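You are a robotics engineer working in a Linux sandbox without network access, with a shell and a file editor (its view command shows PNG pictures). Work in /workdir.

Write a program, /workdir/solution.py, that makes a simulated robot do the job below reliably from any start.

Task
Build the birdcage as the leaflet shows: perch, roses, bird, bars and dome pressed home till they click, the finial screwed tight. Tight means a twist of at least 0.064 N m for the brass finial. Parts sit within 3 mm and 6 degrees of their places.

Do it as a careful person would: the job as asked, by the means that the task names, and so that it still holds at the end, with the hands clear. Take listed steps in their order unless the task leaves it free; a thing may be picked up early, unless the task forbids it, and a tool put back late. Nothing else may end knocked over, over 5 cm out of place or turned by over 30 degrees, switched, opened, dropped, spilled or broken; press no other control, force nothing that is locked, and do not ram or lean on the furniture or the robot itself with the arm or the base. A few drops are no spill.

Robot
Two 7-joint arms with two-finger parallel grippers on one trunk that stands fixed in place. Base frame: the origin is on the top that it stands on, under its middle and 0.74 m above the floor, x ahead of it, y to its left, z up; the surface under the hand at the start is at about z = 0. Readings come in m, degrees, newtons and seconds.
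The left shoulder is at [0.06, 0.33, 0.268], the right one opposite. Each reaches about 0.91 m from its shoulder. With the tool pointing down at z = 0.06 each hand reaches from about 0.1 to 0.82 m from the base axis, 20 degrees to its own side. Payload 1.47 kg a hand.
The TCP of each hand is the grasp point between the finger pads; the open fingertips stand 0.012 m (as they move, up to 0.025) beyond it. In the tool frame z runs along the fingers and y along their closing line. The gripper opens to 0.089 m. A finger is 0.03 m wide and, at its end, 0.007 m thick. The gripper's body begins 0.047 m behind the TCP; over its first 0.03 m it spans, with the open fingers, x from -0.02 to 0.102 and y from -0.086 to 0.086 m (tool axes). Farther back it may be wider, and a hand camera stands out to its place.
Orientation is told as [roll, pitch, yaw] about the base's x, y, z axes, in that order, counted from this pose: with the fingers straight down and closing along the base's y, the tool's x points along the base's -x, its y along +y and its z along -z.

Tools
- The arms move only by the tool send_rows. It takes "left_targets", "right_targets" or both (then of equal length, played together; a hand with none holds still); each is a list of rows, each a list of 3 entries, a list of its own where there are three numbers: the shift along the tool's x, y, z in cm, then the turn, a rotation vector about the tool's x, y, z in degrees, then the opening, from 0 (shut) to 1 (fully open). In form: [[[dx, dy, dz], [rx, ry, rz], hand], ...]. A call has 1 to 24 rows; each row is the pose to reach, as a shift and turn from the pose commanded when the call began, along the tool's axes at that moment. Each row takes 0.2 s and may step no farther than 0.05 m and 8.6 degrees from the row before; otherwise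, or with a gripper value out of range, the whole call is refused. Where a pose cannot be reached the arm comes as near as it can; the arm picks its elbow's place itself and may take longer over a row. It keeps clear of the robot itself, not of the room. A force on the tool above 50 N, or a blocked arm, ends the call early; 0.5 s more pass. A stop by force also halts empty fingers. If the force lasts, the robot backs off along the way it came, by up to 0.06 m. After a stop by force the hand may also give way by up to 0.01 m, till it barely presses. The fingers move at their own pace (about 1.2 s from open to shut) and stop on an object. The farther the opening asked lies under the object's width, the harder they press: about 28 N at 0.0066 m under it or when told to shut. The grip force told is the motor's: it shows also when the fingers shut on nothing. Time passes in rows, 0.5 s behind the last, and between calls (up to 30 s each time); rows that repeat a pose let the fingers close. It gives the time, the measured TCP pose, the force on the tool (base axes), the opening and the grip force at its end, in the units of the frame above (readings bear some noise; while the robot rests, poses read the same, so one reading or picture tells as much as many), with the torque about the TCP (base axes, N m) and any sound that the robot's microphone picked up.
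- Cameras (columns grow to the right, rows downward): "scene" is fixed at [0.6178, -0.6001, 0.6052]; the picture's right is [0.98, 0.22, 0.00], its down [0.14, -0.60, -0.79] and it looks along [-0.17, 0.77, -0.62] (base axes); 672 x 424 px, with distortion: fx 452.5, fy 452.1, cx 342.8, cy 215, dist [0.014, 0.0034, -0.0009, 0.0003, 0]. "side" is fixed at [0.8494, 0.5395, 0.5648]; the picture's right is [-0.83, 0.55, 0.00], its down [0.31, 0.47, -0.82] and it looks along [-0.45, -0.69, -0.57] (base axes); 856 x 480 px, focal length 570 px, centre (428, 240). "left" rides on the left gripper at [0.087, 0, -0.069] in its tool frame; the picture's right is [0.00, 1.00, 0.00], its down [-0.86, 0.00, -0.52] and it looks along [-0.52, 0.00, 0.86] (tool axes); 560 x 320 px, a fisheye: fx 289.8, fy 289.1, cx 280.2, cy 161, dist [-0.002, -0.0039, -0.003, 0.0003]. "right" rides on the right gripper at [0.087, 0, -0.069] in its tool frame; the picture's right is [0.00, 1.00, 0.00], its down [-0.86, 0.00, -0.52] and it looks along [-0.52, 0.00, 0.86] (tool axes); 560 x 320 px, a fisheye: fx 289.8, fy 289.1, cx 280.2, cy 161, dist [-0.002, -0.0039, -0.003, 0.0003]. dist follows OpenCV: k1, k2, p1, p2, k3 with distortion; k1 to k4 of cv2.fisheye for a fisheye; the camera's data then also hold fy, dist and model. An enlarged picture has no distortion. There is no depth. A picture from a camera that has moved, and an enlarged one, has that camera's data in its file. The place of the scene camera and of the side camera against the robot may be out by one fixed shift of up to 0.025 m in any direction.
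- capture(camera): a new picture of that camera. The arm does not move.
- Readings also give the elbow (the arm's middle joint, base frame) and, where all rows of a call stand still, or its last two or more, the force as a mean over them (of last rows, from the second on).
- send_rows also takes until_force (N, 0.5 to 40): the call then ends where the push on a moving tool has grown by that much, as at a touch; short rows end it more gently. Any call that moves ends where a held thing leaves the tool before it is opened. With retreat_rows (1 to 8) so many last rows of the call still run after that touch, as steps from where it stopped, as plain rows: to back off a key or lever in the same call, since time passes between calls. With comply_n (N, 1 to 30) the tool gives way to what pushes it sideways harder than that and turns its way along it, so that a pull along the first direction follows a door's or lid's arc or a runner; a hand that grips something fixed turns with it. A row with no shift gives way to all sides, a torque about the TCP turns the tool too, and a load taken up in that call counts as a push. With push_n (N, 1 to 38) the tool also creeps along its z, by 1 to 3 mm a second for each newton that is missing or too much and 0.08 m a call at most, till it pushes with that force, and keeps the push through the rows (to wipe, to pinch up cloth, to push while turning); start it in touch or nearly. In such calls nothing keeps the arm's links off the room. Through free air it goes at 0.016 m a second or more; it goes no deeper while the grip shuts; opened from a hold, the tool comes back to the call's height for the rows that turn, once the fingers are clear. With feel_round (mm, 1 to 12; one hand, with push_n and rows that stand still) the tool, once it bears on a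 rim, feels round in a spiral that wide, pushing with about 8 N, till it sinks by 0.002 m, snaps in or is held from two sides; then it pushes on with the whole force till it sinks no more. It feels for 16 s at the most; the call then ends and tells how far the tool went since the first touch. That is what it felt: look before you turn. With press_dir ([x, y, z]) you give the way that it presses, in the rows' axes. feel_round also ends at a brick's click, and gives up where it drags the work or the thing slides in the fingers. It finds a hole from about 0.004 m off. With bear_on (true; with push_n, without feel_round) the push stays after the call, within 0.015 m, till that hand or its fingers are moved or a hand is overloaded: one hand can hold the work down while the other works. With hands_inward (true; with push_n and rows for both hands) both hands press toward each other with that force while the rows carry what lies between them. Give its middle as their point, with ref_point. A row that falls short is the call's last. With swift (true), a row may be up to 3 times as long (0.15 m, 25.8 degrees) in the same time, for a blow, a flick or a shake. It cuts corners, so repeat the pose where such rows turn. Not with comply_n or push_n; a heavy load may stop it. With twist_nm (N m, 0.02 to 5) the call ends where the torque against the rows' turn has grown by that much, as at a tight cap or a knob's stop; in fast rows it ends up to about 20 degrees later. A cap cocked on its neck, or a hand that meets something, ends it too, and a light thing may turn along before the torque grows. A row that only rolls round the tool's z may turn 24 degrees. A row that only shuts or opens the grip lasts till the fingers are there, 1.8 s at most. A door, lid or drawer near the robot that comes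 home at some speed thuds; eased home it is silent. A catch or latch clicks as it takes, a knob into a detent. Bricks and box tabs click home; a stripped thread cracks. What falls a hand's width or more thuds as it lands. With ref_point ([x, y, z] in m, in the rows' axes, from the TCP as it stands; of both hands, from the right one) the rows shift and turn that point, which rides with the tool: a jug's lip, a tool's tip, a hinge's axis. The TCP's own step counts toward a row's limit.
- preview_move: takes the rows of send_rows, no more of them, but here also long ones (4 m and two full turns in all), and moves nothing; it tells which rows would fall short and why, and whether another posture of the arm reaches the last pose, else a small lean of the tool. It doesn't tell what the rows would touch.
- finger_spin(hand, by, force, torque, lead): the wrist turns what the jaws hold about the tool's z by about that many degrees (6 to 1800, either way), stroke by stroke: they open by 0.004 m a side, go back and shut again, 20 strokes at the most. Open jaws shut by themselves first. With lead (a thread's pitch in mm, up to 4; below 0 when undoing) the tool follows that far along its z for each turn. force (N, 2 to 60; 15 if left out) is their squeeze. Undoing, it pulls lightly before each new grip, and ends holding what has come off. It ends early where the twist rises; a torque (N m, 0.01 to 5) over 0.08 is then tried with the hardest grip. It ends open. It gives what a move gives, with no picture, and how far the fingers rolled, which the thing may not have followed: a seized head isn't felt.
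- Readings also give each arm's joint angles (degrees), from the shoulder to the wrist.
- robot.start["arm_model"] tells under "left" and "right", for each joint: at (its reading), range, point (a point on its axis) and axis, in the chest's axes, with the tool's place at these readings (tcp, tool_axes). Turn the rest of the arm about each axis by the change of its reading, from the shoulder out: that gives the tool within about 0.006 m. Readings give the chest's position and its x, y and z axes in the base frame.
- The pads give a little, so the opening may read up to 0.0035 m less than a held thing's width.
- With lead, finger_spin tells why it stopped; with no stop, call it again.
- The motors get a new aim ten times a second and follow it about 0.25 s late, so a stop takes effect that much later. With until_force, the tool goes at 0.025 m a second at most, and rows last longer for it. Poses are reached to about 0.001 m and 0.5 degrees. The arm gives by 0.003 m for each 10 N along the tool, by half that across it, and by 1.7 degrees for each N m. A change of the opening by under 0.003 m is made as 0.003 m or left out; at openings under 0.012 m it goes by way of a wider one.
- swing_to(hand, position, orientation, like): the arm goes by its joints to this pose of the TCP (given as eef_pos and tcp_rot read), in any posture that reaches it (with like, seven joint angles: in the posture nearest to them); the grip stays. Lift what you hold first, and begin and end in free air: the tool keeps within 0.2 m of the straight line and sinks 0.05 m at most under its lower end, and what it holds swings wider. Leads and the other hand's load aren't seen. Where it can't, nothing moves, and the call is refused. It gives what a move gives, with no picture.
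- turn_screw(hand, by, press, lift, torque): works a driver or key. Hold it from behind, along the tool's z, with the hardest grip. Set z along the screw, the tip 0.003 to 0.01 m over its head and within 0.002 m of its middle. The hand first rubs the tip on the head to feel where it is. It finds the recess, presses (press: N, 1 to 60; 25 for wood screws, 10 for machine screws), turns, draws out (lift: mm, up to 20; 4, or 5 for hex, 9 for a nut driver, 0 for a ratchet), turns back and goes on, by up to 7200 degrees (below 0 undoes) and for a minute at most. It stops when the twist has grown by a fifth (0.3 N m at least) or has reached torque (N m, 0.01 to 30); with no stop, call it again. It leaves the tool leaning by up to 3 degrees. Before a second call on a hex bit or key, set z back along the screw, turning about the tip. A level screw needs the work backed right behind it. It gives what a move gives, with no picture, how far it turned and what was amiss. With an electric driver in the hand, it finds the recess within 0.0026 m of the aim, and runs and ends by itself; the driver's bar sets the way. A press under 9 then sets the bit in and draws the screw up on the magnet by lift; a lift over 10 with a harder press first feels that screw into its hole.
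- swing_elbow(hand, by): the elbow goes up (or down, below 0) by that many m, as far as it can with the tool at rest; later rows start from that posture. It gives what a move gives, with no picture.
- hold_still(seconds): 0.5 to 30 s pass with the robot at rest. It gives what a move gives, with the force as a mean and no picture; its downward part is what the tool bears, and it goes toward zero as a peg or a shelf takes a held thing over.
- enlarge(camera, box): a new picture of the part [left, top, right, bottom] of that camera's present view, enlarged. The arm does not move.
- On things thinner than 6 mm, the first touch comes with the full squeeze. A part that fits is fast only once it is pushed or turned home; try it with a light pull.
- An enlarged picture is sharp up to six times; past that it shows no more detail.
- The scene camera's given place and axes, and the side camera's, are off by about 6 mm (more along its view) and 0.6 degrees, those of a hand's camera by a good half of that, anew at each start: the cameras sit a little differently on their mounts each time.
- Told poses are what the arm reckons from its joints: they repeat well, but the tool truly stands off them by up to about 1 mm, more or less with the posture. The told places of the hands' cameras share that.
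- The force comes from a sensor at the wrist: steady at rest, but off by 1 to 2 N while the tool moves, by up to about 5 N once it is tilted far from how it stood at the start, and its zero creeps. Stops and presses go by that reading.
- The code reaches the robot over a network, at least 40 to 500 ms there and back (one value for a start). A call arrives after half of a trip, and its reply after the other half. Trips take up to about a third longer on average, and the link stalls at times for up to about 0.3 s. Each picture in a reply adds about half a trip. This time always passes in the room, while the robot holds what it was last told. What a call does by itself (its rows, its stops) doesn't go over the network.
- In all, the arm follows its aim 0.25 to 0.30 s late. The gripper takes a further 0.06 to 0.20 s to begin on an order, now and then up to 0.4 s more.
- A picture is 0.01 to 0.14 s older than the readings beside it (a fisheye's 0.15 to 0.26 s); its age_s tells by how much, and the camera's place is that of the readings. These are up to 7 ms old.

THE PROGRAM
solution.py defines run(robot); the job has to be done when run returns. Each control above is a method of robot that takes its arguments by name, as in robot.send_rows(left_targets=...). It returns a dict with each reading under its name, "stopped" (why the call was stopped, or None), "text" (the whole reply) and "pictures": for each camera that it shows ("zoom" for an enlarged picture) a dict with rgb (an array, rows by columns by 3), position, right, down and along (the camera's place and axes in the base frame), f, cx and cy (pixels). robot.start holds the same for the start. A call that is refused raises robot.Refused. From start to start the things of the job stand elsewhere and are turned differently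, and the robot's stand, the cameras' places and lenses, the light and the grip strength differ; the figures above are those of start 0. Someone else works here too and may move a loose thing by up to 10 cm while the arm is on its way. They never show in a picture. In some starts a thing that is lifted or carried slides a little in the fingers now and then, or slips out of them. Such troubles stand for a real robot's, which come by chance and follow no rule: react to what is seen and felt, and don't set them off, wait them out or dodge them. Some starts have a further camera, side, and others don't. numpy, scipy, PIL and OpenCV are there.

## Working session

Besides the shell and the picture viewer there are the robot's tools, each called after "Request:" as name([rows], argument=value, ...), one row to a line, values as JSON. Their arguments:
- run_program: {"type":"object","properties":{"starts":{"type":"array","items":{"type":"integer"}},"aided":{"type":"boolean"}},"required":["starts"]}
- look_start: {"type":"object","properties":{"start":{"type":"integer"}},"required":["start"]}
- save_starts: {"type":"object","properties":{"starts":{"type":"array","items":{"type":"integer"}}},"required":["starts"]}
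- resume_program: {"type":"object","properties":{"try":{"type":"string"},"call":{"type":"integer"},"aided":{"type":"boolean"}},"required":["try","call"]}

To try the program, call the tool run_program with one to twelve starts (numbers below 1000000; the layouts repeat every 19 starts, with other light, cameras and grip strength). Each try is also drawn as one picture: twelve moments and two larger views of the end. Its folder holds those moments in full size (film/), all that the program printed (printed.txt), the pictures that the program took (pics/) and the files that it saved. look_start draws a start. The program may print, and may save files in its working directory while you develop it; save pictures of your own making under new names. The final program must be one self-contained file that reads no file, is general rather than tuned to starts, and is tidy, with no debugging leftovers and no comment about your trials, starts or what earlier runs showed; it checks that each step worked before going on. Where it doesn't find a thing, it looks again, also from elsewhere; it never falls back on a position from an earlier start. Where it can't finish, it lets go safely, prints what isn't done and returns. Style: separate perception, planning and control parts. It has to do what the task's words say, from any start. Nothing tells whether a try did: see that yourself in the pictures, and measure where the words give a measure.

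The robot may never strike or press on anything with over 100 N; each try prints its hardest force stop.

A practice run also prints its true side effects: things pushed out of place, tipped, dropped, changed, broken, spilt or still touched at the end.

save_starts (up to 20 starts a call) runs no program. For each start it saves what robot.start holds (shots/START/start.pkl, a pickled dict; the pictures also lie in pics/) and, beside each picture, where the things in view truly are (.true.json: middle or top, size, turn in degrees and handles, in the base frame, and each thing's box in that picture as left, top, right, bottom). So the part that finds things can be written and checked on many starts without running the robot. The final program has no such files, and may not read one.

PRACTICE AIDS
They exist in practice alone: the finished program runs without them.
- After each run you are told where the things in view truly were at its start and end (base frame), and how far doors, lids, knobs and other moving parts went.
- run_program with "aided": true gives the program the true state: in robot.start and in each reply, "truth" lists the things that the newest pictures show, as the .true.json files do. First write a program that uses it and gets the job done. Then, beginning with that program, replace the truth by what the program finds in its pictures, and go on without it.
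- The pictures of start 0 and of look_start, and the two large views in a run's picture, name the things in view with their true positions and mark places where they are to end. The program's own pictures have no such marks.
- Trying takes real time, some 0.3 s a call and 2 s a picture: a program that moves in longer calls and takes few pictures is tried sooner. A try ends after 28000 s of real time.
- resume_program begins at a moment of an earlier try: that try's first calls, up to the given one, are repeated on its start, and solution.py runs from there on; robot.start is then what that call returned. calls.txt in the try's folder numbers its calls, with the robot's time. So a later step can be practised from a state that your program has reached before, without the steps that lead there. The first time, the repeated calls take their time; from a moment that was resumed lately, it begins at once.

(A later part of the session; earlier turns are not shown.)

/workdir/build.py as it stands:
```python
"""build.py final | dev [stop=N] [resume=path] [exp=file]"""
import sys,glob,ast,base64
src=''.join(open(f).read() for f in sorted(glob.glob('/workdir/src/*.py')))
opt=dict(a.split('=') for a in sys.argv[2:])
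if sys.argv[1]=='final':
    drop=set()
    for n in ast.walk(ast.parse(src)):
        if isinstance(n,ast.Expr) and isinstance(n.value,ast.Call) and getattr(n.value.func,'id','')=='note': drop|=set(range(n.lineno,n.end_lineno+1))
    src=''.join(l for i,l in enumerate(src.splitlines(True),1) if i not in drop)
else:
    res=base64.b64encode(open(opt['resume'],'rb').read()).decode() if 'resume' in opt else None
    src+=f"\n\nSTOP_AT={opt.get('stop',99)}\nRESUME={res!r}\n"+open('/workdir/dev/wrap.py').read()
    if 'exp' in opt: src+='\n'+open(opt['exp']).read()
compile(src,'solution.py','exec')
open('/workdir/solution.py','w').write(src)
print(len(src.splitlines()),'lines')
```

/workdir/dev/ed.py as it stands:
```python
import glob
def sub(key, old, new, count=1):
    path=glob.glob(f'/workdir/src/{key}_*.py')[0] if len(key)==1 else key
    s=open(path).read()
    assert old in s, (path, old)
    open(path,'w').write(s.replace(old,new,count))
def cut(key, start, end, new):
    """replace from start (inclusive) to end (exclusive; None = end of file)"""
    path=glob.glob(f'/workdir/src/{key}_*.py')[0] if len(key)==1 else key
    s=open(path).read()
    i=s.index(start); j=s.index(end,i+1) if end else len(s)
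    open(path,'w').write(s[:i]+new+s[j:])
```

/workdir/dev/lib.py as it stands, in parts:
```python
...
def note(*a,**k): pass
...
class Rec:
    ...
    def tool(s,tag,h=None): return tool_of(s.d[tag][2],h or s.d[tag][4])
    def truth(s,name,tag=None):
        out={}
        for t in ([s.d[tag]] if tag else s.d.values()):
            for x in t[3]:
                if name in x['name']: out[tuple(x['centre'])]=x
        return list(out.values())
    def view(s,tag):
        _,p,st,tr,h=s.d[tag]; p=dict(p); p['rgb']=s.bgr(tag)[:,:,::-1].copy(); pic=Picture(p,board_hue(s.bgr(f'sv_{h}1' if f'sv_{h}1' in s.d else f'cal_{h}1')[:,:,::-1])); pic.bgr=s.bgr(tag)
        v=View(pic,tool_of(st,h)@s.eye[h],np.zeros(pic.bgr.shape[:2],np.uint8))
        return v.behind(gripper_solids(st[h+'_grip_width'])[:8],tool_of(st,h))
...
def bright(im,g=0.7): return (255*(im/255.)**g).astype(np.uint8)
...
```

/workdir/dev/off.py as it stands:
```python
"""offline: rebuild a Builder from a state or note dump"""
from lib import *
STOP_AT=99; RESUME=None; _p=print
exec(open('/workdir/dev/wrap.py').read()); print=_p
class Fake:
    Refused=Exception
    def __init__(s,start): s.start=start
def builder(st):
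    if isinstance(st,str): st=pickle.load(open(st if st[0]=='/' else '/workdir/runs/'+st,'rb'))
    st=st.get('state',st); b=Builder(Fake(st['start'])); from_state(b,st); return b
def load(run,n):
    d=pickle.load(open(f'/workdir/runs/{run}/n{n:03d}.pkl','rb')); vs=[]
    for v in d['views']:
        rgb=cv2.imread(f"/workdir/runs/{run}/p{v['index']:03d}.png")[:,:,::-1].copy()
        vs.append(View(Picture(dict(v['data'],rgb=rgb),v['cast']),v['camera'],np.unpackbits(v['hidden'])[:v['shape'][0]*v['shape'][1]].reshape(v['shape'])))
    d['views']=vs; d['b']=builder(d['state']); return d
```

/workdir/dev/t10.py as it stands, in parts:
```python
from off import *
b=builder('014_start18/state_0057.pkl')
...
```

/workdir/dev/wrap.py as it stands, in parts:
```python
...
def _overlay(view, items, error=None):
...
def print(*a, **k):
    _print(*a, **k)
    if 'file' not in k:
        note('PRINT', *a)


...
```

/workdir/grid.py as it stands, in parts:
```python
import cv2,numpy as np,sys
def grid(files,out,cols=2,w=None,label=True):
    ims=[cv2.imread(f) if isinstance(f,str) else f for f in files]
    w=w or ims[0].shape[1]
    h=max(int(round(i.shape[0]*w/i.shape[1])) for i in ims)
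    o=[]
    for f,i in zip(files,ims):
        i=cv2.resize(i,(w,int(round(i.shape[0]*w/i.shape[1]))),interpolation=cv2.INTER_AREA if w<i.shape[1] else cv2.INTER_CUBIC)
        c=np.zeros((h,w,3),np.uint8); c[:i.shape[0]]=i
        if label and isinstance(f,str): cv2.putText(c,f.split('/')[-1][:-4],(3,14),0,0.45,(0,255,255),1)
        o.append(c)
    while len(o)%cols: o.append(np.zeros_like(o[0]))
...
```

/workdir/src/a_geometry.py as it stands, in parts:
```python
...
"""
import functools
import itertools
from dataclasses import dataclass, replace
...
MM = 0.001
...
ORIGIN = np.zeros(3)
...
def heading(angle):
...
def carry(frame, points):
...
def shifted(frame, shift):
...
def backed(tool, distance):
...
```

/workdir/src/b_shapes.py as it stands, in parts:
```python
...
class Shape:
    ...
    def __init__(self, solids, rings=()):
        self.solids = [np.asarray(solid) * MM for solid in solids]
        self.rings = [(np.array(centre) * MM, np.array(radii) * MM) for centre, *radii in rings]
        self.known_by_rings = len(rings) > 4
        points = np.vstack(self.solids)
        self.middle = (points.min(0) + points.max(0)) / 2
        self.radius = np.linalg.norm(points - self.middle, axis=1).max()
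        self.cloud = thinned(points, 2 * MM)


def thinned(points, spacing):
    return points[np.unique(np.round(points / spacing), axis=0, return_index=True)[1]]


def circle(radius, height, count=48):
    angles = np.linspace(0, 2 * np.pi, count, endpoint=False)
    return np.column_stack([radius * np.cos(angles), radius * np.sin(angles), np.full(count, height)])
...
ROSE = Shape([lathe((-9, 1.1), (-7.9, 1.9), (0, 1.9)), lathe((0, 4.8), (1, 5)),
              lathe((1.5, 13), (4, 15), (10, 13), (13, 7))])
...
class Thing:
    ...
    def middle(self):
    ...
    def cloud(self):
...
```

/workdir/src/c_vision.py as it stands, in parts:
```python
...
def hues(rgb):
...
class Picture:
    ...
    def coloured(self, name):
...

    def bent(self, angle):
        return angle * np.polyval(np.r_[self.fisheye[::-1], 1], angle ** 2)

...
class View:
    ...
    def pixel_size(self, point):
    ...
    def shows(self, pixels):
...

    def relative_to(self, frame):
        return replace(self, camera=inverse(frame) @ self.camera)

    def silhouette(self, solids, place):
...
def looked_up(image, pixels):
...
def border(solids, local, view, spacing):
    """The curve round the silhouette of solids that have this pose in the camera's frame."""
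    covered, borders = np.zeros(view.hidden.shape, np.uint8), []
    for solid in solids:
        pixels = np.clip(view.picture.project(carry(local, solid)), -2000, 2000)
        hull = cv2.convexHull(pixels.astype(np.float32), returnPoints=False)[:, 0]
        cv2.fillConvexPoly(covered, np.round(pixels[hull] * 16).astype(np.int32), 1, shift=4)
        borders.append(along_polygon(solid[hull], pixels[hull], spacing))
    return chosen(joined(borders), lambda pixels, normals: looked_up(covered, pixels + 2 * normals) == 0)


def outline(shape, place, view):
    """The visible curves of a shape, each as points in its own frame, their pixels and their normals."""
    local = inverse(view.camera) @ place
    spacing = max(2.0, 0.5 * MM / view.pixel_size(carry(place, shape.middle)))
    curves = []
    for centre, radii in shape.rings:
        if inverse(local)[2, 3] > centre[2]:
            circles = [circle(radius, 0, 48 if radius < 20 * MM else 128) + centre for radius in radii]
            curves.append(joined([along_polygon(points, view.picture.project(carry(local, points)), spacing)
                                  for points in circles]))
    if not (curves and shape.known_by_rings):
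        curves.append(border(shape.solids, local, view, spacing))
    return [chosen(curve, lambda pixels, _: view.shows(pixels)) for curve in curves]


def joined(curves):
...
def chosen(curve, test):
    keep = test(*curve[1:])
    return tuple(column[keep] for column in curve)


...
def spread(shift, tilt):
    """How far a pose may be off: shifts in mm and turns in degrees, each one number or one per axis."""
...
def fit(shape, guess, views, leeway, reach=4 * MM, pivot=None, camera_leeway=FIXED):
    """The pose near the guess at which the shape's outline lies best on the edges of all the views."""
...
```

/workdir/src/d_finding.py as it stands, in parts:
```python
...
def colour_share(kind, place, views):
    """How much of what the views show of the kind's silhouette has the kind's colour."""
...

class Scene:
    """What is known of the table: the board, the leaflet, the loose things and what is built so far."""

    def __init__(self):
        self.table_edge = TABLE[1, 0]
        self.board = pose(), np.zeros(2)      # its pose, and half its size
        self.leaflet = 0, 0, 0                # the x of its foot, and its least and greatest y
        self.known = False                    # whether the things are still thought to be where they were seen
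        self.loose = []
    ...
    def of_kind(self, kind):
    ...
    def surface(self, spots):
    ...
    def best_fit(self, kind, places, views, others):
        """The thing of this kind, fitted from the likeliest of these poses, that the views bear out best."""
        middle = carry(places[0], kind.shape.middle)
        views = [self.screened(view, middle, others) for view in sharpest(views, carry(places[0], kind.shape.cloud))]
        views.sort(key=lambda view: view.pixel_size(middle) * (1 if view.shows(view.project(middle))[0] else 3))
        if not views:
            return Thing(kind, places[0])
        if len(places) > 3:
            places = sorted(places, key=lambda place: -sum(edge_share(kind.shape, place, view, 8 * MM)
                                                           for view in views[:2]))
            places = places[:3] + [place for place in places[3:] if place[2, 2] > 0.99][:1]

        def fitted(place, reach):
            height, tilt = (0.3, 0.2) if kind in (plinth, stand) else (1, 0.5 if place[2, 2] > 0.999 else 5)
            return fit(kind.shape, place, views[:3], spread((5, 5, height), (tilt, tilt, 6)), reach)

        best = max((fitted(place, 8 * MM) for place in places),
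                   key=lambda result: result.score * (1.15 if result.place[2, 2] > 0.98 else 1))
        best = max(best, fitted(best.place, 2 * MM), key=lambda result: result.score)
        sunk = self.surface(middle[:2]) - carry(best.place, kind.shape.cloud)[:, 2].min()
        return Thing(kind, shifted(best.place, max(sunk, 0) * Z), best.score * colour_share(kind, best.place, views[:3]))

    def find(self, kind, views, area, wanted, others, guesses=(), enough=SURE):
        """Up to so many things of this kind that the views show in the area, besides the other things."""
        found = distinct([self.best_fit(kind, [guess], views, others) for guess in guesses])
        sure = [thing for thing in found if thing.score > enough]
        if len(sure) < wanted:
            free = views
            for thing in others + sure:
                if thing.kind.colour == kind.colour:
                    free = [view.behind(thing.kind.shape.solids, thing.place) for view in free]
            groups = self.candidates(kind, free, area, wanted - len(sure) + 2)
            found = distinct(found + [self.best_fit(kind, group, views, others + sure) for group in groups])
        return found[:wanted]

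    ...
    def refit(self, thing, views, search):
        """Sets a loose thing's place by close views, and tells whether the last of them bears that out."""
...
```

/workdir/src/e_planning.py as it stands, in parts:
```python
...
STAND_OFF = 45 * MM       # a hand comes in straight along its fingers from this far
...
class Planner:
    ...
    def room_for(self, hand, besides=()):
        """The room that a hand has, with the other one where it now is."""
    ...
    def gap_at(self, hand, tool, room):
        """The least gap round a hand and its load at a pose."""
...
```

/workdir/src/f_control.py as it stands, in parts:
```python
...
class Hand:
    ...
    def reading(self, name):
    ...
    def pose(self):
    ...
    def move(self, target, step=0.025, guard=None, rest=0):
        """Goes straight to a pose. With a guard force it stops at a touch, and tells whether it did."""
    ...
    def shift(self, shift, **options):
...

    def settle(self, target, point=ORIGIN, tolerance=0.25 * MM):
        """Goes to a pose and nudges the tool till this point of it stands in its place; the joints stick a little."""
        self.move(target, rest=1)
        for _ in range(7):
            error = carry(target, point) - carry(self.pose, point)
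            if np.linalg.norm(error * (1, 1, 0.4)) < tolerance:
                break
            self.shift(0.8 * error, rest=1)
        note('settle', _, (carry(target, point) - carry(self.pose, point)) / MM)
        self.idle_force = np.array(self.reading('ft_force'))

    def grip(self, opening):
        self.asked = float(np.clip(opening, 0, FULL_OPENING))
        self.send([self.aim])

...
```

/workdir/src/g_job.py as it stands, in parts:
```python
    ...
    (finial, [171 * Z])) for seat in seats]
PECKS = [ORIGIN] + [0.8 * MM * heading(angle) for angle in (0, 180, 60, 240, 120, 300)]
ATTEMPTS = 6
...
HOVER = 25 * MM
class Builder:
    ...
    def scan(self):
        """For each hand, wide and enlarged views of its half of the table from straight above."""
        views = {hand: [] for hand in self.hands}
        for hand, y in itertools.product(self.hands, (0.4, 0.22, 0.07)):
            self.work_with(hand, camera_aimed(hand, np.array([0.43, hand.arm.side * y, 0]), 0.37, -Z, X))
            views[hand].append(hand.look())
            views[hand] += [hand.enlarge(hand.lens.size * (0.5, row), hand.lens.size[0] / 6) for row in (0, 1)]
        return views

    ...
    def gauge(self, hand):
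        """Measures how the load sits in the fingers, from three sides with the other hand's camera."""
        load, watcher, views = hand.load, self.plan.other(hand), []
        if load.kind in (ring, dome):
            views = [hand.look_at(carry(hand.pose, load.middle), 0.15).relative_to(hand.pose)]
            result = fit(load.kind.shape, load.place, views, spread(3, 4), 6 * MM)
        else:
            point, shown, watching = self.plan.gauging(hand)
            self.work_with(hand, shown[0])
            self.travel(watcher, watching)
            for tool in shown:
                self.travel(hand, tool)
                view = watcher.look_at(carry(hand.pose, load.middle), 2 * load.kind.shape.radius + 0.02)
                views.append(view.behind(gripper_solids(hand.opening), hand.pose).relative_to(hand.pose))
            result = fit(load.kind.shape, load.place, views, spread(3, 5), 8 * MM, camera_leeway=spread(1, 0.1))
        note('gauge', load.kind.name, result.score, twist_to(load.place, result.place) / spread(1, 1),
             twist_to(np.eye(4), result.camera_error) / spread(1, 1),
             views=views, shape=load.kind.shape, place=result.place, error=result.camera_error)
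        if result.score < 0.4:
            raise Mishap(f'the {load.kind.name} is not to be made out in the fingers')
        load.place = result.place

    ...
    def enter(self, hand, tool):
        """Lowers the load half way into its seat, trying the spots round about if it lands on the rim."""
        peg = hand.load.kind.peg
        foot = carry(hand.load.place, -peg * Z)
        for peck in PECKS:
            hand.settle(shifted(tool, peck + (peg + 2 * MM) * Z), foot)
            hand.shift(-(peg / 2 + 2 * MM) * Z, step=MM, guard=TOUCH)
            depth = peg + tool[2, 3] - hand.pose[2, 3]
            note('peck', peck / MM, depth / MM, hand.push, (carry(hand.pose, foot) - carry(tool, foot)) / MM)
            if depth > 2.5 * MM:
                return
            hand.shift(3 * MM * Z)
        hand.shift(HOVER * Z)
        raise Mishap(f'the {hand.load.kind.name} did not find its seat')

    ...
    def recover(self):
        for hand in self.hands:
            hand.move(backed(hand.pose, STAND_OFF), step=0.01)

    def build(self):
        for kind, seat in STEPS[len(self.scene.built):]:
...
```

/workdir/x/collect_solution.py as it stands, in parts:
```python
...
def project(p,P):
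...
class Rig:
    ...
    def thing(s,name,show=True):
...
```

```bash
cd /workdir; PYTHONPATH=dev python3 - <<'E'
from ed import *
sub('a','import functools\n','import copy\nimport functools\n')
sub('b','''        self.cloud = thinned(points, 2 * MM)
''','''        self.cloud = thinned(points, 2 * MM)
        self.outlined_up_to = points[:, 2].max() + MM

    def foot(self):
        """This shape with only its peg and the face that it bears on outlined."""
        foot = copy.copy(self)
        foot.outlined_up_to = 0.5 * MM
        return foot
''')
sub('c','''    def bent(self, angle):''','''    def blob(self, colour, blur):
        """This picture with nothing in it but the blurred patches of one colour."""
        blob = copy.copy(self)
        blob.smooth = cv2.GaussianBlur(np.dstack([self.coloured(colour) * np.float32(15 * blur)] * 3), (0, 0), blur)
        blob._edges = {}
        return blob

    def bent(self, angle):''')
sub('c','''    return chosen(joined(borders), lambda pixels, normals: looked_up(covered, pixels + 2 * normals) == 0)''','''    return chosen(joined(borders), lambda _, pixels, normals: looked_up(covered, pixels + 2 * normals) == 0)''')
sub('c','''    return [chosen(curve, lambda pixels, _: view.shows(pixels)) for curve in curves]''','''    return [chosen(curve, lambda points, pixels, _: view.shows(pixels) & (points[:, 2] < shape.outlined_up_to))
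            for curve in curves]''')
sub('c','keep = test(*curve[1:])','keep = test(*curve)')
sub('c','''    def relative_to(self, frame):''','''    def fit_for(self, kind, point):
        """This view as it serves to fit a kind at a point: a rose's ragged petals are blurred into one patch."""
        return replace(self, picture=self.picture.blob(kind.colour, 2 * MM / self.pixel_size(point))) if kind is rose else self

    def relative_to(self, frame):''')
sub('d','''        if not views:
            return Thing(kind, places[0])
''','''        views = [view.fit_for(kind, middle) for view in views[:3]]
        if not views:
            return Thing(kind, places[0])
''')
sub('d','fit(kind.shape, place, views[:3],','fit(kind.shape, place, views,')
sub('d','colour_share(kind, best.place, views[:3])','colour_share(kind, best.place, views)')
cut('f','    def settle(','    def grip(','''    def tare(self):
        self.idle_force = np.array(self.reading('ft_force'))

''')
sub('g',"0.37, -Z, X))","0.37, -Z, hand.arm.side * Y))")
sub('g',"hand.lens.size * (0.5, row), hand.lens.size[0] / 6) for row in (0, 1)]","hand.lens.size * (column, 0.45), hand.lens.size[0] / 6) for column in (0.37, 0.63)]")
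sub('g','''            result = fit(load.kind.shape, load.place, views, spread(3, 5), 8 * MM, camera_leeway=spread(1, 0.1))
''','''            result = fit_held(load, views)
''')
sub('d','''class Scene:''','''def fit_held(load, views):
    """Fits a thing in the fingers to views from all round it: first as a whole, then by the peg that has to enter."""
    shape, peg = load.kind.shape, -load.kind.peg / 2 * Z
    first = fit(shape.foot() if load.kind is rose else shape, load.place, views, spread(3, 5), 8 * MM,
                camera_leeway=spread(1, 0.1))
    if load.kind is finial:
        return first
    views = [replace(view, camera=view.camera @ first.camera_error) for view in views]
    return fit(shape.foot(), first.place, views, spread(1, 0.3), 1.5 * MM, carry(first.place, peg), spread(0.3, 0.01))


class Scene:''')
sub('g','''PECKS = [ORIGIN] + [0.8 * MM * heading(angle) for angle in (0, 180, 60, 240, 120, 300)]''','''PECKS = [ORIGIN] * 2 + [radius * MM * heading(angle) for radius in (0.6, 1.3) for angle in (0, 180, 60, 240, 120, 300)]''')
cut('g','        peg = hand.load.kind.peg\n','        hand.shift(HOVER * Z)','''        peg = hand.load.kind.peg
        foot = carry(hand.load.place, -peg * Z)
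        for peck in PECKS:
            hand.move(shifted(tool, peck + (peg + 3 * MM) * Z), step=8 * MM, rest=1)
            hand.tare()
            hand.move(shifted(tool, peck + (peg - 6.5 * MM) * Z), step=MM, guard=7)
            depth = peg + tool[2, 3] - hand.pose[2, 3]
            note('peck', peck / MM, depth / MM, hand.push, (carry(hand.pose, foot) - carry(tool, foot)) / MM)
            if depth > 4.5 * MM:
                return
            hand.shift(4 * MM * Z)
''')
sub('g','''        for hand in self.hands:
            hand.move(backed(hand.pose, STAND_OFF), step=0.01)
''','''        for hand in self.hands:
            if self.plan.gap_at(hand, hand.pose, self.plan.room_for(hand)) < 0.02:
                hand.move(backed(hand.pose, STAND_OFF), step=0.01)
''')
E
cat > dev/t12.py <<'E'
from off import *
ims=[]
for n in (8,9):
    d=load('015_start18',n); S=d['b'].scene; v=d['views'][0]
    t=min(S.of_kind(rose),key=lambda t:np.linalg.norm(t.place-d['place'])); t.place=shifted(pose(position=[0.555,-0.017,0.02] if n==8 else [0.56,0.142,0.02]),[0.002,-0.001,0])
    for search in (False,True):
        t0=time.time(); print(S.refit(t,d['views'],search),t.score,t.middle,t.place[:3,2],time.time()-t0)
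    ims+=[_overlay(v,[(ROSE,t.place)]),np.dstack([v.picture.coloured('mauve').astype(np.uint8)*255]*3)]
cv2.imwrite('../v/a.png',cv2.resize(np.hstack(ims),None,fx=0.6,fy=0.6))
E
cd dev; sed -i 's/^from lib import \*/exec(open("\/workdir\/dev\/lib.py").read())/' off.py; sed -i 's/^from off import \*/exec(open("\/workdir\/dev\/off.py").read())/' t1[02].py; python3 t12.py
```

```text
True 0.5989659006496528 [ 0.555  -0.0179  0.0221] [ 0.0002 -0.0014  1.    ] 0.0753777027130127
True 0.6036507928347238 [ 0.557  -0.0166  0.02  ] [-0.6312 -0.1778  0.7549] 0.5689597129821777
True 0.6182675719093348 [0.5606 0.141  0.022 ] [ 0.0004 -0.0004  1.    ] 0.08098053932189941
True 0.6745751032986614 [0.5623 0.1419 0.0199] [-0.6455 -0.1222  0.7539] 0.5775008201599121/workdir/src/c_vision.py:79: RuntimeWarning: invalid value encountered in sqrt
  strength = np.sqrt(xx + yy) + 1e-6
```

View /workdir/v/a.png

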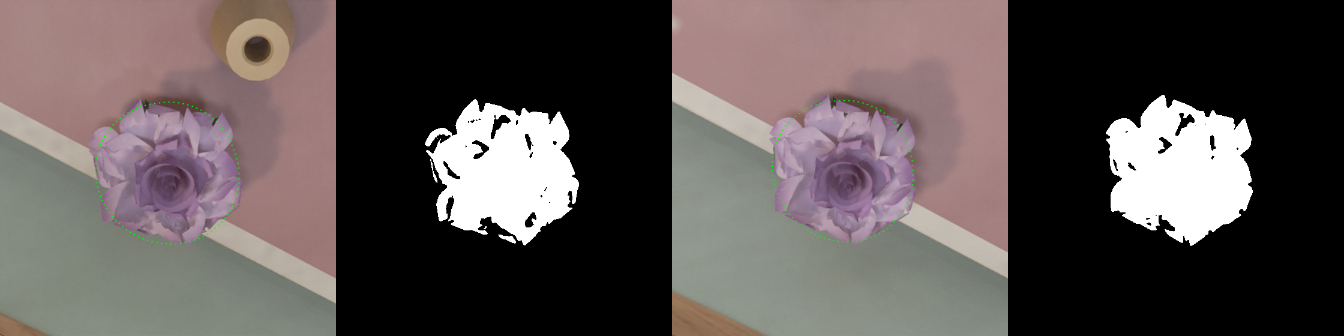

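```bash
cd /workdir; PYTHONPATH=dev python3 - <<'E'
from ed import *
sub('c','strength = np.sqrt(xx + yy) + 1e-6','strength = np.sqrt(np.abs(xx + yy)) + 1e-6')
sub('c','''        blob.smooth = cv2.GaussianBlur(np.dstack([self.coloured(colour) * np.float32(15 * blur)] * 3), (0, 0), blur)
''','''        mask = cv2.morphologyEx(self.coloured(colour).astype(np.float32), cv2.MORPH_CLOSE, np.ones((int(2 * blur) | 1,) * 2))
        blob.smooth = np.dstack([cv2.GaussianBlur(mask, (0, 0), blur) * np.float32(15 * blur)] * 3)
''')
cut('d','        def fitted(place, reach):','    def find(','''        def fitted(place, reach):
            height, tilt = (0.3, 0.2) if kind in (plinth, stand) else (1, 0.5 if place[2, 2] > 0.999 else 5)
            result = fit(kind.shape, place, views, spread((5, 5, height), (tilt, tilt, 6)), reach)
            return Thing(kind, result.place, result.score * (0.75 if kind is rose and place[2, 2] < 0.98 else 1))

        best = max((fitted(place, 8 * MM) for place in places), key=lambda thing: thing.score)
        best = max(best, fitted(best.place, 2 * MM), key=lambda thing: thing.score)
        sunk = self.surface(middle[:2]) - best.cloud[:, 2].min()
        return Thing(kind, shifted(best.place, max(sunk, 0) * Z), best.score * colour_share(kind, best.place, views))

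''')
E
cd dev; python3 t12.py; cd ..; python3 build.py dev
```

```text
True 0.6460240583021218 [ 0.5545 -0.0177  0.022 ] [ 0.0006 -0.0002  1.    ] 0.0773172378540039
True 0.6372838758230682 [ 0.555  -0.0179  0.0221] [ 0.0001 -0.0016  1.    ] 0.6168904304504395
True 0.6793613693709201 [0.5601 0.1415 0.022 ] [-0.0003 -0.0006  1.    ] 0.07480573654174805
True 0.6920987713812232 [0.5599 0.1415 0.022 ] [-0.0004  0.0005  1.    ] 0.5976877212524414
1863 lines
```

Request:
run_program(starts=[18,4])

```text
start 18: the program ran to its end; ended at 525 s after 313 calls; force stops 0; side effects: none; picture: runs/018_start18/film.png
truly, at the start (base frame, m): green cage ring middle [0.475, -0.205, 0.024], turned 90.0 degrees; turned perch middle [0.525, -0.085, 0.041], turned 90.0 degrees; china bluebird middle [0.484, -0.092, 0.021], turned 80.0 degrees; mauve paper rose middle [0.555, -0.017, 0.022], turned -115.0 degrees; mauve paper rose middle [0.56, 0.142, 0.022], turned -123.0 degrees; cage bar middle [0.345, -0.125, 0.076], turned 90.0 degrees; cage bar middle [0.345, -0.17, 0.076], turned 90.0 degrees; cage bar middle [0.345, -0.215, 0.076], turned 90.0 degrees; cage bar middle [0.345, -0.26, 0.076], turned 90.0 degrees; cage bar middle [0.345, 0.125, 0.076], turned 90.0 degrees; cage bar middle [0.345, 0.17, 0.076], turned 90.0 degrees; cage bar middle [0.345, 0.215, 0.076], turned 90.0 degrees; cage bar middle [0.345, 0.26, 0.076], turned 90.0 degrees; wire dome middle [0.424, 0.169, 0.05], turned -88.0 degrees; brass finial middle [0.532, 0.259, 0.025], turned -168.0 degrees; green cage plinth middle [0.38, 0.0, 0.02], turned 90.0 degrees
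truly, at the end (base frame, m): green cage ring middle [0.475, -0.205, 0.024], turned 90.0 degrees; turned perch middle [0.38, 0.0, 0.043], turned 5.0 degrees; china bluebird middle [0.484, -0.092, 0.021], turned 80.0 degrees; mauve paper rose middle [0.555, -0.017, 0.022], turned -115.0 degrees; mauve paper rose middle [0.56, 0.142, 0.022], turned -123.0 degrees; cage bar middle [0.345, -0.125, 0.076], turned 90.0 degrees; cage bar middle [0.345, -0.17, 0.076], turned 90.0 degrees; cage bar middle [0.345, -0.215, 0.076], turned 90.0 degrees; cage bar middle [0.345, -0.26, 0.076], turned 90.0 degrees; cage bar middle [0.345, 0.125, 0.076], turned 90.0 degrees; cage bar middle [0.345, 0.17, 0.076], turned 90.0 degrees; cage bar middle [0.345, 0.215, 0.076], turned 90.0 degrees; cage bar middle [0.345, 0.26, 0.076], turned 90.0 degrees; wire dome middle [0.424, 0.169, 0.05], turned -88.0 degrees; brass finial middle [0.532, 0.259, 0.025], turned -168.0 degrees; pink project board middle [0.43, 0.0, 0.014], turned 90.0 degrees
Fitting the rose: the rose is not where it was seen.
Fitting the rose: the rose is not where it was seen.
Fitting the rose: the rose is not where it was seen.
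Fitting the rose: the rose is not where it was seen.
Fitting the rose: the rose is not where it was seen.
Fitting the rose: the rose is not where it was seen.
built 1 time 525 cpu 106

start 4: the program ran to its end; ended at 396 s after 214 calls; force stops 0; side effects: none; picture: runs/018_start4/film.png
truly, at the start (base frame, m): green cage ring middle [0.475, -0.205, 0.024], turned 90.0 degrees; turned perch middle [0.482, -0.034, 0.019], turned 96.0 degrees; china bluebird middle [0.525, -0.012, 0.035], turned 90.0 degrees; mauve paper rose middle [0.558, 0.087, 0.022], turned 66.0 degrees; mauve paper rose middle [0.471, -0.099, 0.022], turned -128.0 degrees; cage bar middle [0.345, -0.125, 0.076], turned 90.0 degrees; cage bar middle [0.345, -0.17, 0.076], turned 90.0 degrees; cage bar middle [0.345, -0.215, 0.076], turned 90.0 degrees; cage bar middle [0.345, -0.26, 0.076], turned 90.0 degrees; cage bar middle [0.345, 0.125, 0.076], turned 90.0 degrees; cage bar middle [0.345, 0.17, 0.076], turned 90.0 degrees; cage bar middle [0.345, 0.215, 0.076], turned 90.0 degrees; cage bar middle [0.345, 0.26, 0.076], turned 90.0 degrees; wire dome middle [0.46, 0.205, 0.05], turned 90.0 degrees; brass finial middle [0.349, 0.317, 0.025], turned -28.0 degrees; green cage plinth middle [0.38, 0.0, 0.02], turned 90.0 degrees
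truly, at the end (base frame, m): green cage ring middle [0.475, -0.205, 0.024], turned 90.0 degrees; turned perch middle [0.388, -0.001, 0.054], turned -118.0 degrees; china bluebird middle [0.525, -0.012, 0.035], turned 90.0 degrees; mauve paper rose middle [0.558, 0.087, 0.022], turned 66.0 degrees; mauve paper rose middle [0.47, -0.098, 0.022], turned -128.0 degrees; cage bar middle [0.345, -0.125, 0.076], turned 90.0 degrees; cage bar middle [0.345, -0.17, 0.076], turned 90.0 degrees; cage bar middle [0.345, -0.215, 0.076], turned 90.0 degrees; cage bar middle [0.345, -0.26, 0.076], turned 90.0 degrees; cage bar middle [0.345, 0.125, 0.076], turned 90.0 degrees; cage bar middle [0.345, 0.17, 0.076], turned 90.0 degrees; cage bar middle [0.345, 0.215, 0.076], turned 90.0 degrees; cage bar middle [0.345, 0.26, 0.076], turned 90.0 degrees; wire dome middle [0.46, 0.205, 0.05], turned 90.0 degrees; brass finial middle [0.349, 0.317, 0.025], turned -28.0 degrees; pink project board middle [0.43, 0.0, 0.014], turned 90.0 degrees
Fitting the perch: the perch slipped out of the fingers.
Fitting the perch: no perch is to be seen that a hand can take.
Fitting the perch: there is no room to take the perch.
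Fitting the perch: no perch is to be seen that a hand can take.
Fitting the perch: the perch is not where it was seen.
Fitting the perch: the right hand met something on its way in.
built 0 time 396 cpu 316
```

```bash
cd /workdir; ./L 018_start18 58 150; echo; ./L 018_start4 50
```

```text
 60 106.5 22 inspect perch True 0.7095 [ 0.5252 -0.0856 0.0415] [-0.0048 -0.0095 0.9999] [004]
 60 106.5 22 pick right 1 True [ 0.5251 -0.0859 0.074 ] [ 0.0048 0.0095 -0.9999] 0.026
 64 114.5 22 inspect perch True 0.6758 [ 0.5254 -0.0854 0.0408] [-0.0026 -0.0056 1. ] [005]
 68 122.6 22 grasp 0 0.0127 27.3 [ 0. -0.4 -0.3]
 79 143.9 24 gauge perch 0.6893 [-0.31 0.13 -0.34 -0.14 -0.09 1.68] [ 0.0141 -0.0038 0.0441 0.0001 0.0001 0. ] [006]
 86 157.4 24 sight 0.9893 [ 0.9035 0.0689 0.0592 -0.1557 0.0114 -0.1849] [007]
 88 162.7 24 peck [0. 0. 0.] 6.029 [-0.4 0. -0.3] [-0.08 0.19 3.97]
 89 164.0 24 press [-0.7 0.4 -0.5] [ 0.1 -0.1 -1.2 0. 0. 0. ]
 90 165.2 24 press [-0.5 0. -0.4] [ 0.1 -0.1 -2.1 0. 0. 0. ]
 91 166.6 24 press [-0.6 -0.2 -0.3] [ 0.1 -0.2 -3.3 0. 0. 0. ]
 92 167.9 24 press [ 0.5 -0.9 0.5] [-0.3 0.7 -3.8 -0.04 -0.13 0. ]
 93 169.2 24 press [-0.4 1.3 2.1] [-0.4 0.1 -3.9 0.13 -0.04 0.1 ]
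 94 170.4 24 press [-1. 0.1 4.9] [-0.2 0. -4. 0.09 0.05 -0. ]
 95 171.7 24 press [-0.8 0. 6.3] [-0.1 -0.1 -4. 0.18 -0.13 0. ]
 96 173.0 24 press [0.1 1.1 7.3] [-0.1 -0.3 -4.1 0.32 -0.17 0. ]
 97 174.3 24 press [-0.4 0.2 8.9] [ 0.1 -0.1 -4.1 -0.13 0.04 -0. ]
 98 175.6 24 press [-0.4 -1.1 11.1] [ 0.1 0. -4.2 -0.22 -0. -0.1 ]
 99 176.9 24 press [-0.8 -0.1 12.3] [ 0.1 -0.2 -4.2 0.05 -0.09 0. ]
 100 178.2 24 press [ 0.2 -0.5 13.8] [-0.2 -0.2 -4.3 0.09 -0.18 -0.1 ]
 101 179.4 24 send_rows None ['heard: snap'] 
 101 179.4 24 press [-0.1 0.4 13.8] [-0.3 -0.3 -5.3 0.09 -0.18 0. ]
 102 181.4 24 pressed True [-0.46 -0.7 -1.33]
 104 184.6 24 step 1 rose 0
 109 195.5 26 inspect rose True 0.6796 [0.5598 0.1416 0.022 ] [-0.0006 -0.0005 1. ] [008]
 109 195.5 26 pick left 1 True [0.5598 0.1416 0.0466] [ 0.0006 0.0005 -1. ] 0.0437
 113 203.4 27 inspect rose False 0.6796 [0.5598 0.1416 0.022 ] [-0.0006 -0.0005 1. ] [009]
 113 203.4 27 PRINT Fitting the rose: the rose is not where it was seen.
 113 203.4 27 step 1 rose 1
 144 234.9 39 survey [010]
 144 234.9 39 step 1 rose surveyed
 149 256.1 41 inspect rose True 0.6498 [0.5597 0.1413 0.022 ] [-0.0005 -0.0002 1. ] [011]
 149 256.1 41 pick left 1 True [0.5597 0.1413 0.0466] [ 0.0005 0.0002 -1. ] 0.0437

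 55 62.1 7 calibrate left 0.9901 [0.3801 0.0004 0.028 ] [-0.14 4.14 -8.82 -0.37 -0.06 0.17] [002]
 55 62.1 24 survey [003]
 55 62.1 24 step 0 perch surveyed
 60 101.4 155 inspect perch True 0.8841 [ 0.4813 -0.0332 0.0212] [-0.0704 0.9912 -0.1117] [004]
 60 101.4 165 pick right 10 False [ 0.478 -0.0511 0.0443] [ 0.2173 -0.0941 -0.9716] 0.03
 64 116.3 165 inspect perch True 0.8731 [ 0.4824 -0.0332 0.0194] [-0.0949 0.9938 -0.0577] [005]
 68 123.0 165 grasp 0 0.0177 28.4 [ 0.3 -0.1 0.3]
 76 137.8 169 handover 0.825 [-0.8233 0.0473 -0.565 0.3408 -0.5598 0.0824] [006]
 80 144.4 169 grasp 0 0.0136 27.8 [0.2 0. 0.1]
 93 166.8 171 gauge perch 0.7419 [ 0.587 0.3936 -0.9233 -0.6473 0.1653 -0.2398] [ 0.001 -0.0249 0.0099 0.0001 0. 0. ] [007]
 95 173.5 171 swing_to stopped (left hand): the held thing left the tool; the commanded pose is now the measured one [] 
 95 173.5 171 PRINT Fitting the perch: the perch slipped out of the fingers.
 95 173.5 171 step 0 perch 1
 95 173.5 171 PRINT Fitting the perch: no perch is to be seen that a hand can take.
 95 173.5 171 step 0 perch 2
 126 195.4 189 survey [008]
 126 195.4 189 step 0 perch surveyed
 130 233.1 215 inspect perch True 0.2401 [ 0.4456 -0.2082 0.0197] [ 0.9988 -0.0421 -0.0253] [009]
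 130 233.1 216 PRINT Fitting the perch: there is no room to take the perch.
 130 233.1 216 step 0 perch 3
 130 233.1 218 PRINT Fitting the perch: no perch is to be seen that a hand can take.
 130 233.1 218 step 0 perch 4
 162 262.0 234 survey [010]
 162 262.0 234 step 0 perch surveyed
 166 299.1 259 inspect perch True 0.1807 [ 0.4868 -0.2082 0.0193] [ 0.9984 -0.0112 -0.0549] [011]
 166 299.1 266 pick right 6 False [ 0.4738 -0.208 0.0391] [-0.0549 0.0001 -0.9985] 0.03
 170 311.4 267 inspect perch False 0.1807 [ 0.4868 -0.2082 0.0193] [ 0.9984 -0.0112 -0.0549] [012]
 170 311.4 267 PRINT Fitting the perch: the perch is not where it was seen.
 170 311.4 267 step 0 perch 5
 202 337.7 284 survey [013]
 202 337.7 284 step 0 perch surveyed
 206 375.5 308 inspect perch True 0.2036 [ 0.4872 -0.2086 0.0197] [ 0.9901 -0.121 -0.0708] [014]
 206 375.5 315 pick right 4 False [ 0.4687 -0.2062 0.0401] [-0.071 0.0026 -0.9975] 0.03
 210 387.7 316 inspect perch True 0.1755 [ 0.4874 -0.2066 0.0196] [ 0.9971 -0.0679 -0.035 ] [015]
 213 393.5 316 send_rows stopped in row 3 (right hand): the force on the tool changed by as much as was asked; the commanded pose now lies on the row's line, as far along
 213 393.5 316 reach touched 4.973 [ 0.1 -0.1 1. ]
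 213 393.5 316 PRINT Fitting the perch: the right hand met something on its way in.
 214 395.9 316 PRINT built 0 time 396 cpu 316
```

```bash
cd /workdir; python3 - <<'E'
import cv2,numpy as np
a=[cv2.imread(f) for f in ('runs/018_start18/n009_inspect.jpg','runs/018_start4/n006_handover.jpg','runs/018_start4/n007_gauge.jpg','runs/018_start4/n008_survey.jpg')]
cv2.imwrite('v/a.png',np.vstack([cv2.resize(np.hstack(a[:2]),(1500,375),interpolation=cv2.INTER_AREA),cv2.resize(a[2],(1500,500),interpolation=cv2.INTER_AREA)[100:400],cv2.resize(a[3],(1500,571),interpolation=cv2.INTER_AREA)]))
E
awk '$1>=79 && $1<=95 && $4=="route"' runs/018_start4/log.txt | tr -s ' '
```

```text
 82 147.6 170 route right [ 0.4592 -0.0649 0.2281] [ 0.42 -0.42 0.3 ] [ 0.42 -0.42 0.3 ] [ 37. -29. -41. 125. -19. 79. -56.]
 83 150.3 170 route left [0.4588 0.0338 0.2035] [0.52 0.0223 0.1979] [0.52 0.0223 0.1979] [ 49. 11. -23. 113. 36. 50. -136.]
 84 153.7 170 route right [ 0.42 -0.42 0.3 ] [ 0.5218 -0.069 0.2211] [ 0.5218 -0.069 0.2211] [ 48. 6. -30. 118. 44. 54. 82.]
 85 157.4 170 route left [0.52 0.0223 0.1979] [0.52 0.0223 0.1979] [0.52 0.0223 0.1979] [ 49. 11. -23. 113. 36. 50. -136.]
 87 158.6 170 route left [0.52 0.0223 0.1979] [0.52 0.0223 0.1979] [0.52 0.0223 0.1979] [ 49. 11. -24. 113. 36. 50. -36.]
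 90 162.7 170 route left [0.52 0.0223 0.1979] [0.52 0.0223 0.1979] [0.52 0.0223 0.1979] [ 49. 11. -24. 113. 36. 50. 64.]
 93 166.8 171 route right [ 0.5218 -0.069 0.2211] [ 0.42 -0.42 0.3 ] [ 0.42 -0.42 0.3 ] [ 37. -29. -41. 125. -19. 79. -56.]
 94 170.9 171 route left [0.52 0.0223 0.1979] [0.3798 0.0007 0.1099] [0.3798 0.0007 0.1099] [ 60. 8. -14. 129. 2. 44. -13.]
 95 173.5 171 route left [0.3815 0.001 0.1117] [0.4296 0.4345 0.2578] [0.4296 0.4345 0.2578] [ 45. -21. -69. 122. 10. 78. -113.]
```

View /workdir/v/a.png

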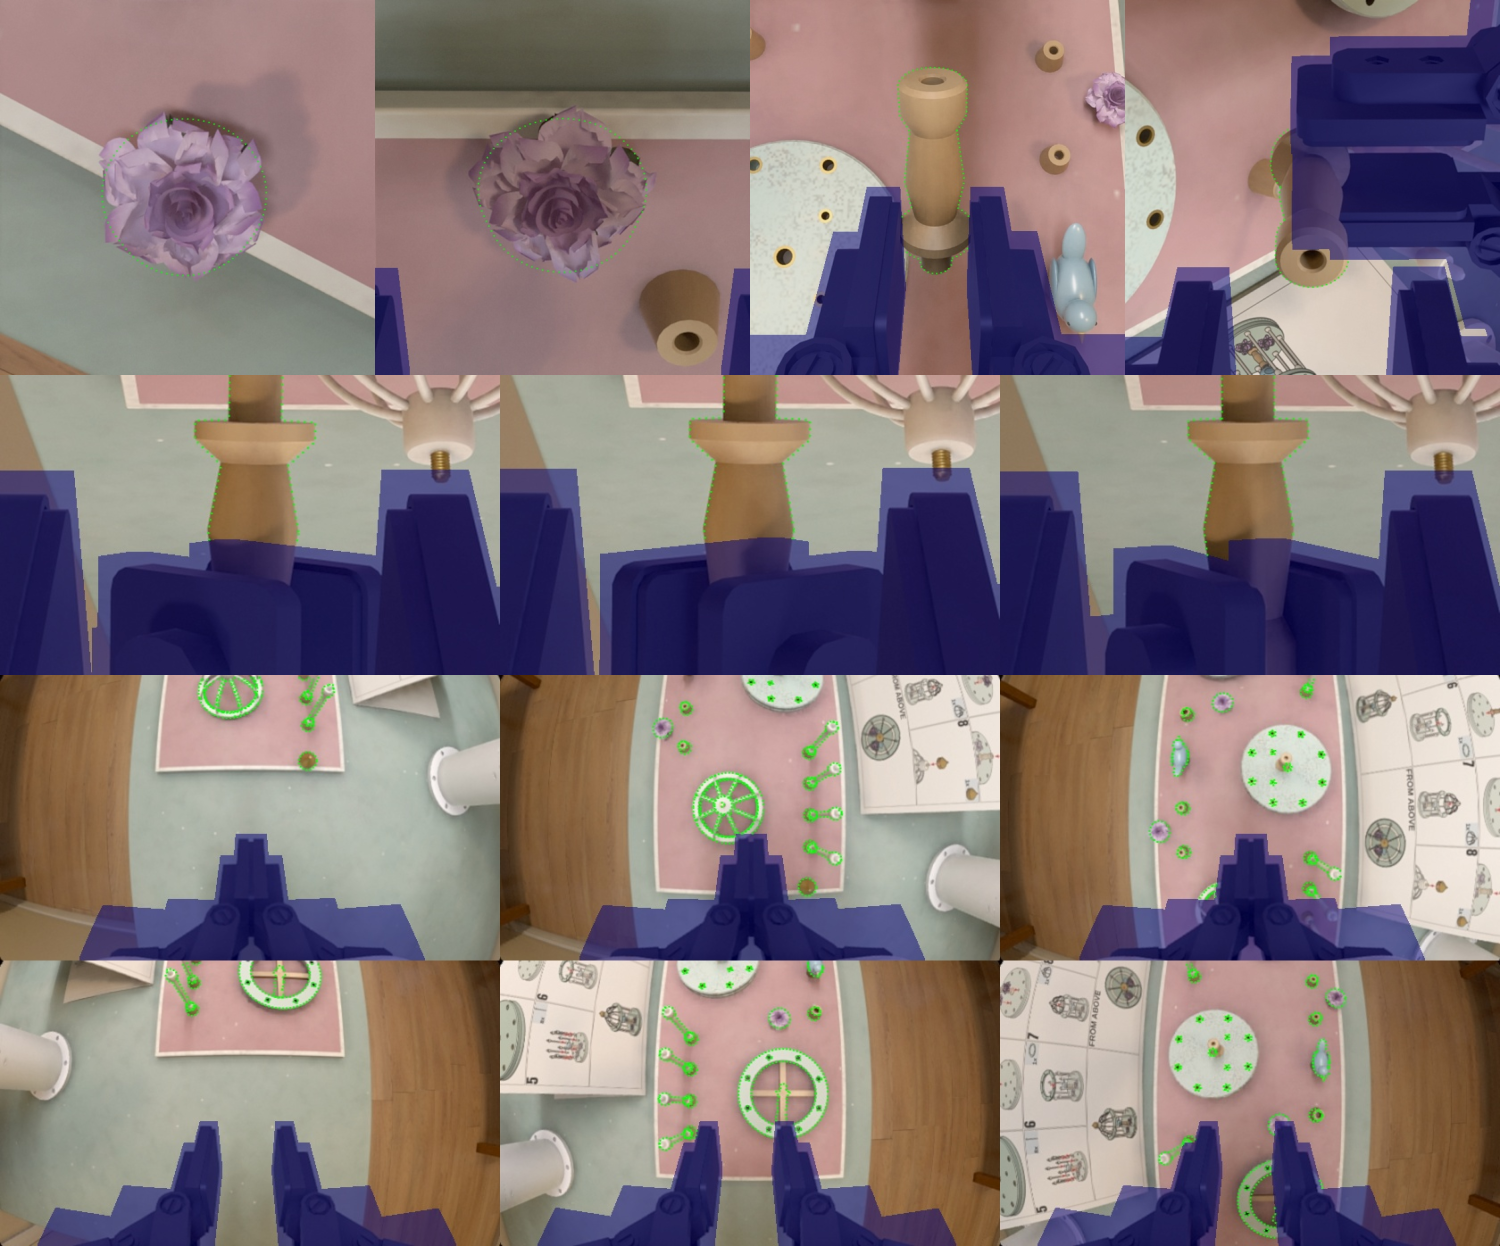

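```bash
cd /workdir/dev; cat > t13.py <<'E'
exec(open("/workdir/dev/off.py").read())
items=[]
for n in (9,12,15):
    try: d=load('018_start18',n)
    except Exception as e: continue
    if d['text'][0]!='inspect': continue
    for v in d['views']: items.append((v,d['place'],v.picture.rgb,v.picture.cast))
for r in ('011_start1','011_start3','011_start5','011_start9','011_start11','011_start13','011_start25'):
    R=Rec(r).load()
    for tag in R.d:
        if tag.startswith('rose'):
            v=R.view(tag); c=min((np.array(t['centre']) for t in R.truth('rose')),key=lambda c:np.linalg.norm(v.project(c)[0]-280))
            items.append((v,pose(position=c-ROSE.middle),v.picture.rgb,v.picture.cast))
ims=[]
for v,pl,rgb,cast in items[:2]+items[4::2][:10]:
    m=v.silhouette(ROSE.solids,pl); h=hues(rgb)-cast; inn=cv2.erode(m,np.ones((21,21)))>0; out=(cv2.dilate(m,np.ones((81,81)))-cv2.dilate(m,np.ones((31,31))))>0
    print(cast.round(2),np.percentile(h[inn],(10,50,90),axis=0).T.ravel().round(2),np.percentile(h[out],(10,50,90),axis=0).T.ravel().round(2),round(v.picture.coloured('mauve')[inn].mean(),2))
    b=np.clip((h[...,1]+0.1)*500,0,255).astype(np.uint8)
    ims.append(np.vstack([cv2.resize(x,(130,130),interpolation=cv2.INTER_AREA) for x in (bright(rgb[:,:,::-1]),np.dstack([b]*3),np.dstack([v.picture.coloured('mauve').astype(np.uint8)*255]*3))]))
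cv2.imwrite('../v/a.png',np.hstack(ims))
E
python3 t13.py
```

```text
[0.24 0.03] [-0.05  0.01  0.16  0.12  0.21  0.37] [-0.3  -0.18  0.08 -0.14 -0.1   0.01] 0.92
[0.24 0.03] [ 0.04  0.12  0.31 -0.02  0.1   0.3 ] [-0.12  0.06  0.1  -0.28 -0.05 -0.  ] 0.44
[0.24 0.03] [-0.05  0.01  0.17  0.12  0.21  0.37] [-0.3  -0.18  0.08 -0.14 -0.1   0.01] 0.92
[ 0.32 -0.04] [-0.06  0.03  0.15  0.11  0.22  0.38] [ 0.01  0.09  0.12 -0.08 -0.04  0.02] 0.9
[ 0.31 -0.03] [-0.07  0.02  0.16  0.12  0.21  0.37] [ 0.05  0.09  0.12 -0.05 -0.04  0.  ] 0.93
[ 0.3  -0.03] [-0.08 -0.01  0.14  0.14  0.23  0.38] [-0.22  0.03  0.07 -0.1  -0.04  0.  ] 0.99
[ 0.3  -0.03] [-0.11 -0.04  0.1   0.17  0.24  0.4 ] [-0.38 -0.01  0.01 -0.07  0.    0.02] 0.99
[ 0.22 -0.01] [-0.07  0.02  0.15  0.11  0.2   0.37] [-0.34  0.04  0.08 -0.13 -0.04  0.  ] 0.91
[ 0.22 -0.01] [-0.08  0.01  0.15  0.12  0.21  0.37] [ 0.02  0.04  0.12 -0.06  0.    0.02] 0.95
[ 0.38 -0.09] [-0.07 -0.01  0.12  0.14  0.23  0.38] [ 0.03  0.06  0.1  -0.09 -0.05  0.04] 0.97
[ 0.35 -0.01] [-0.11 -0.04  0.1   0.17  0.24  0.41] [-0.37  0.02  0.04 -0.06  0.    0.02] 0.98
[0.26 0.01] [-0.06  0.01  0.15  0.12  0.22  0.37] [-0.34  0.04  0.09 -0.11 -0.04  0.01] 0.95
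```

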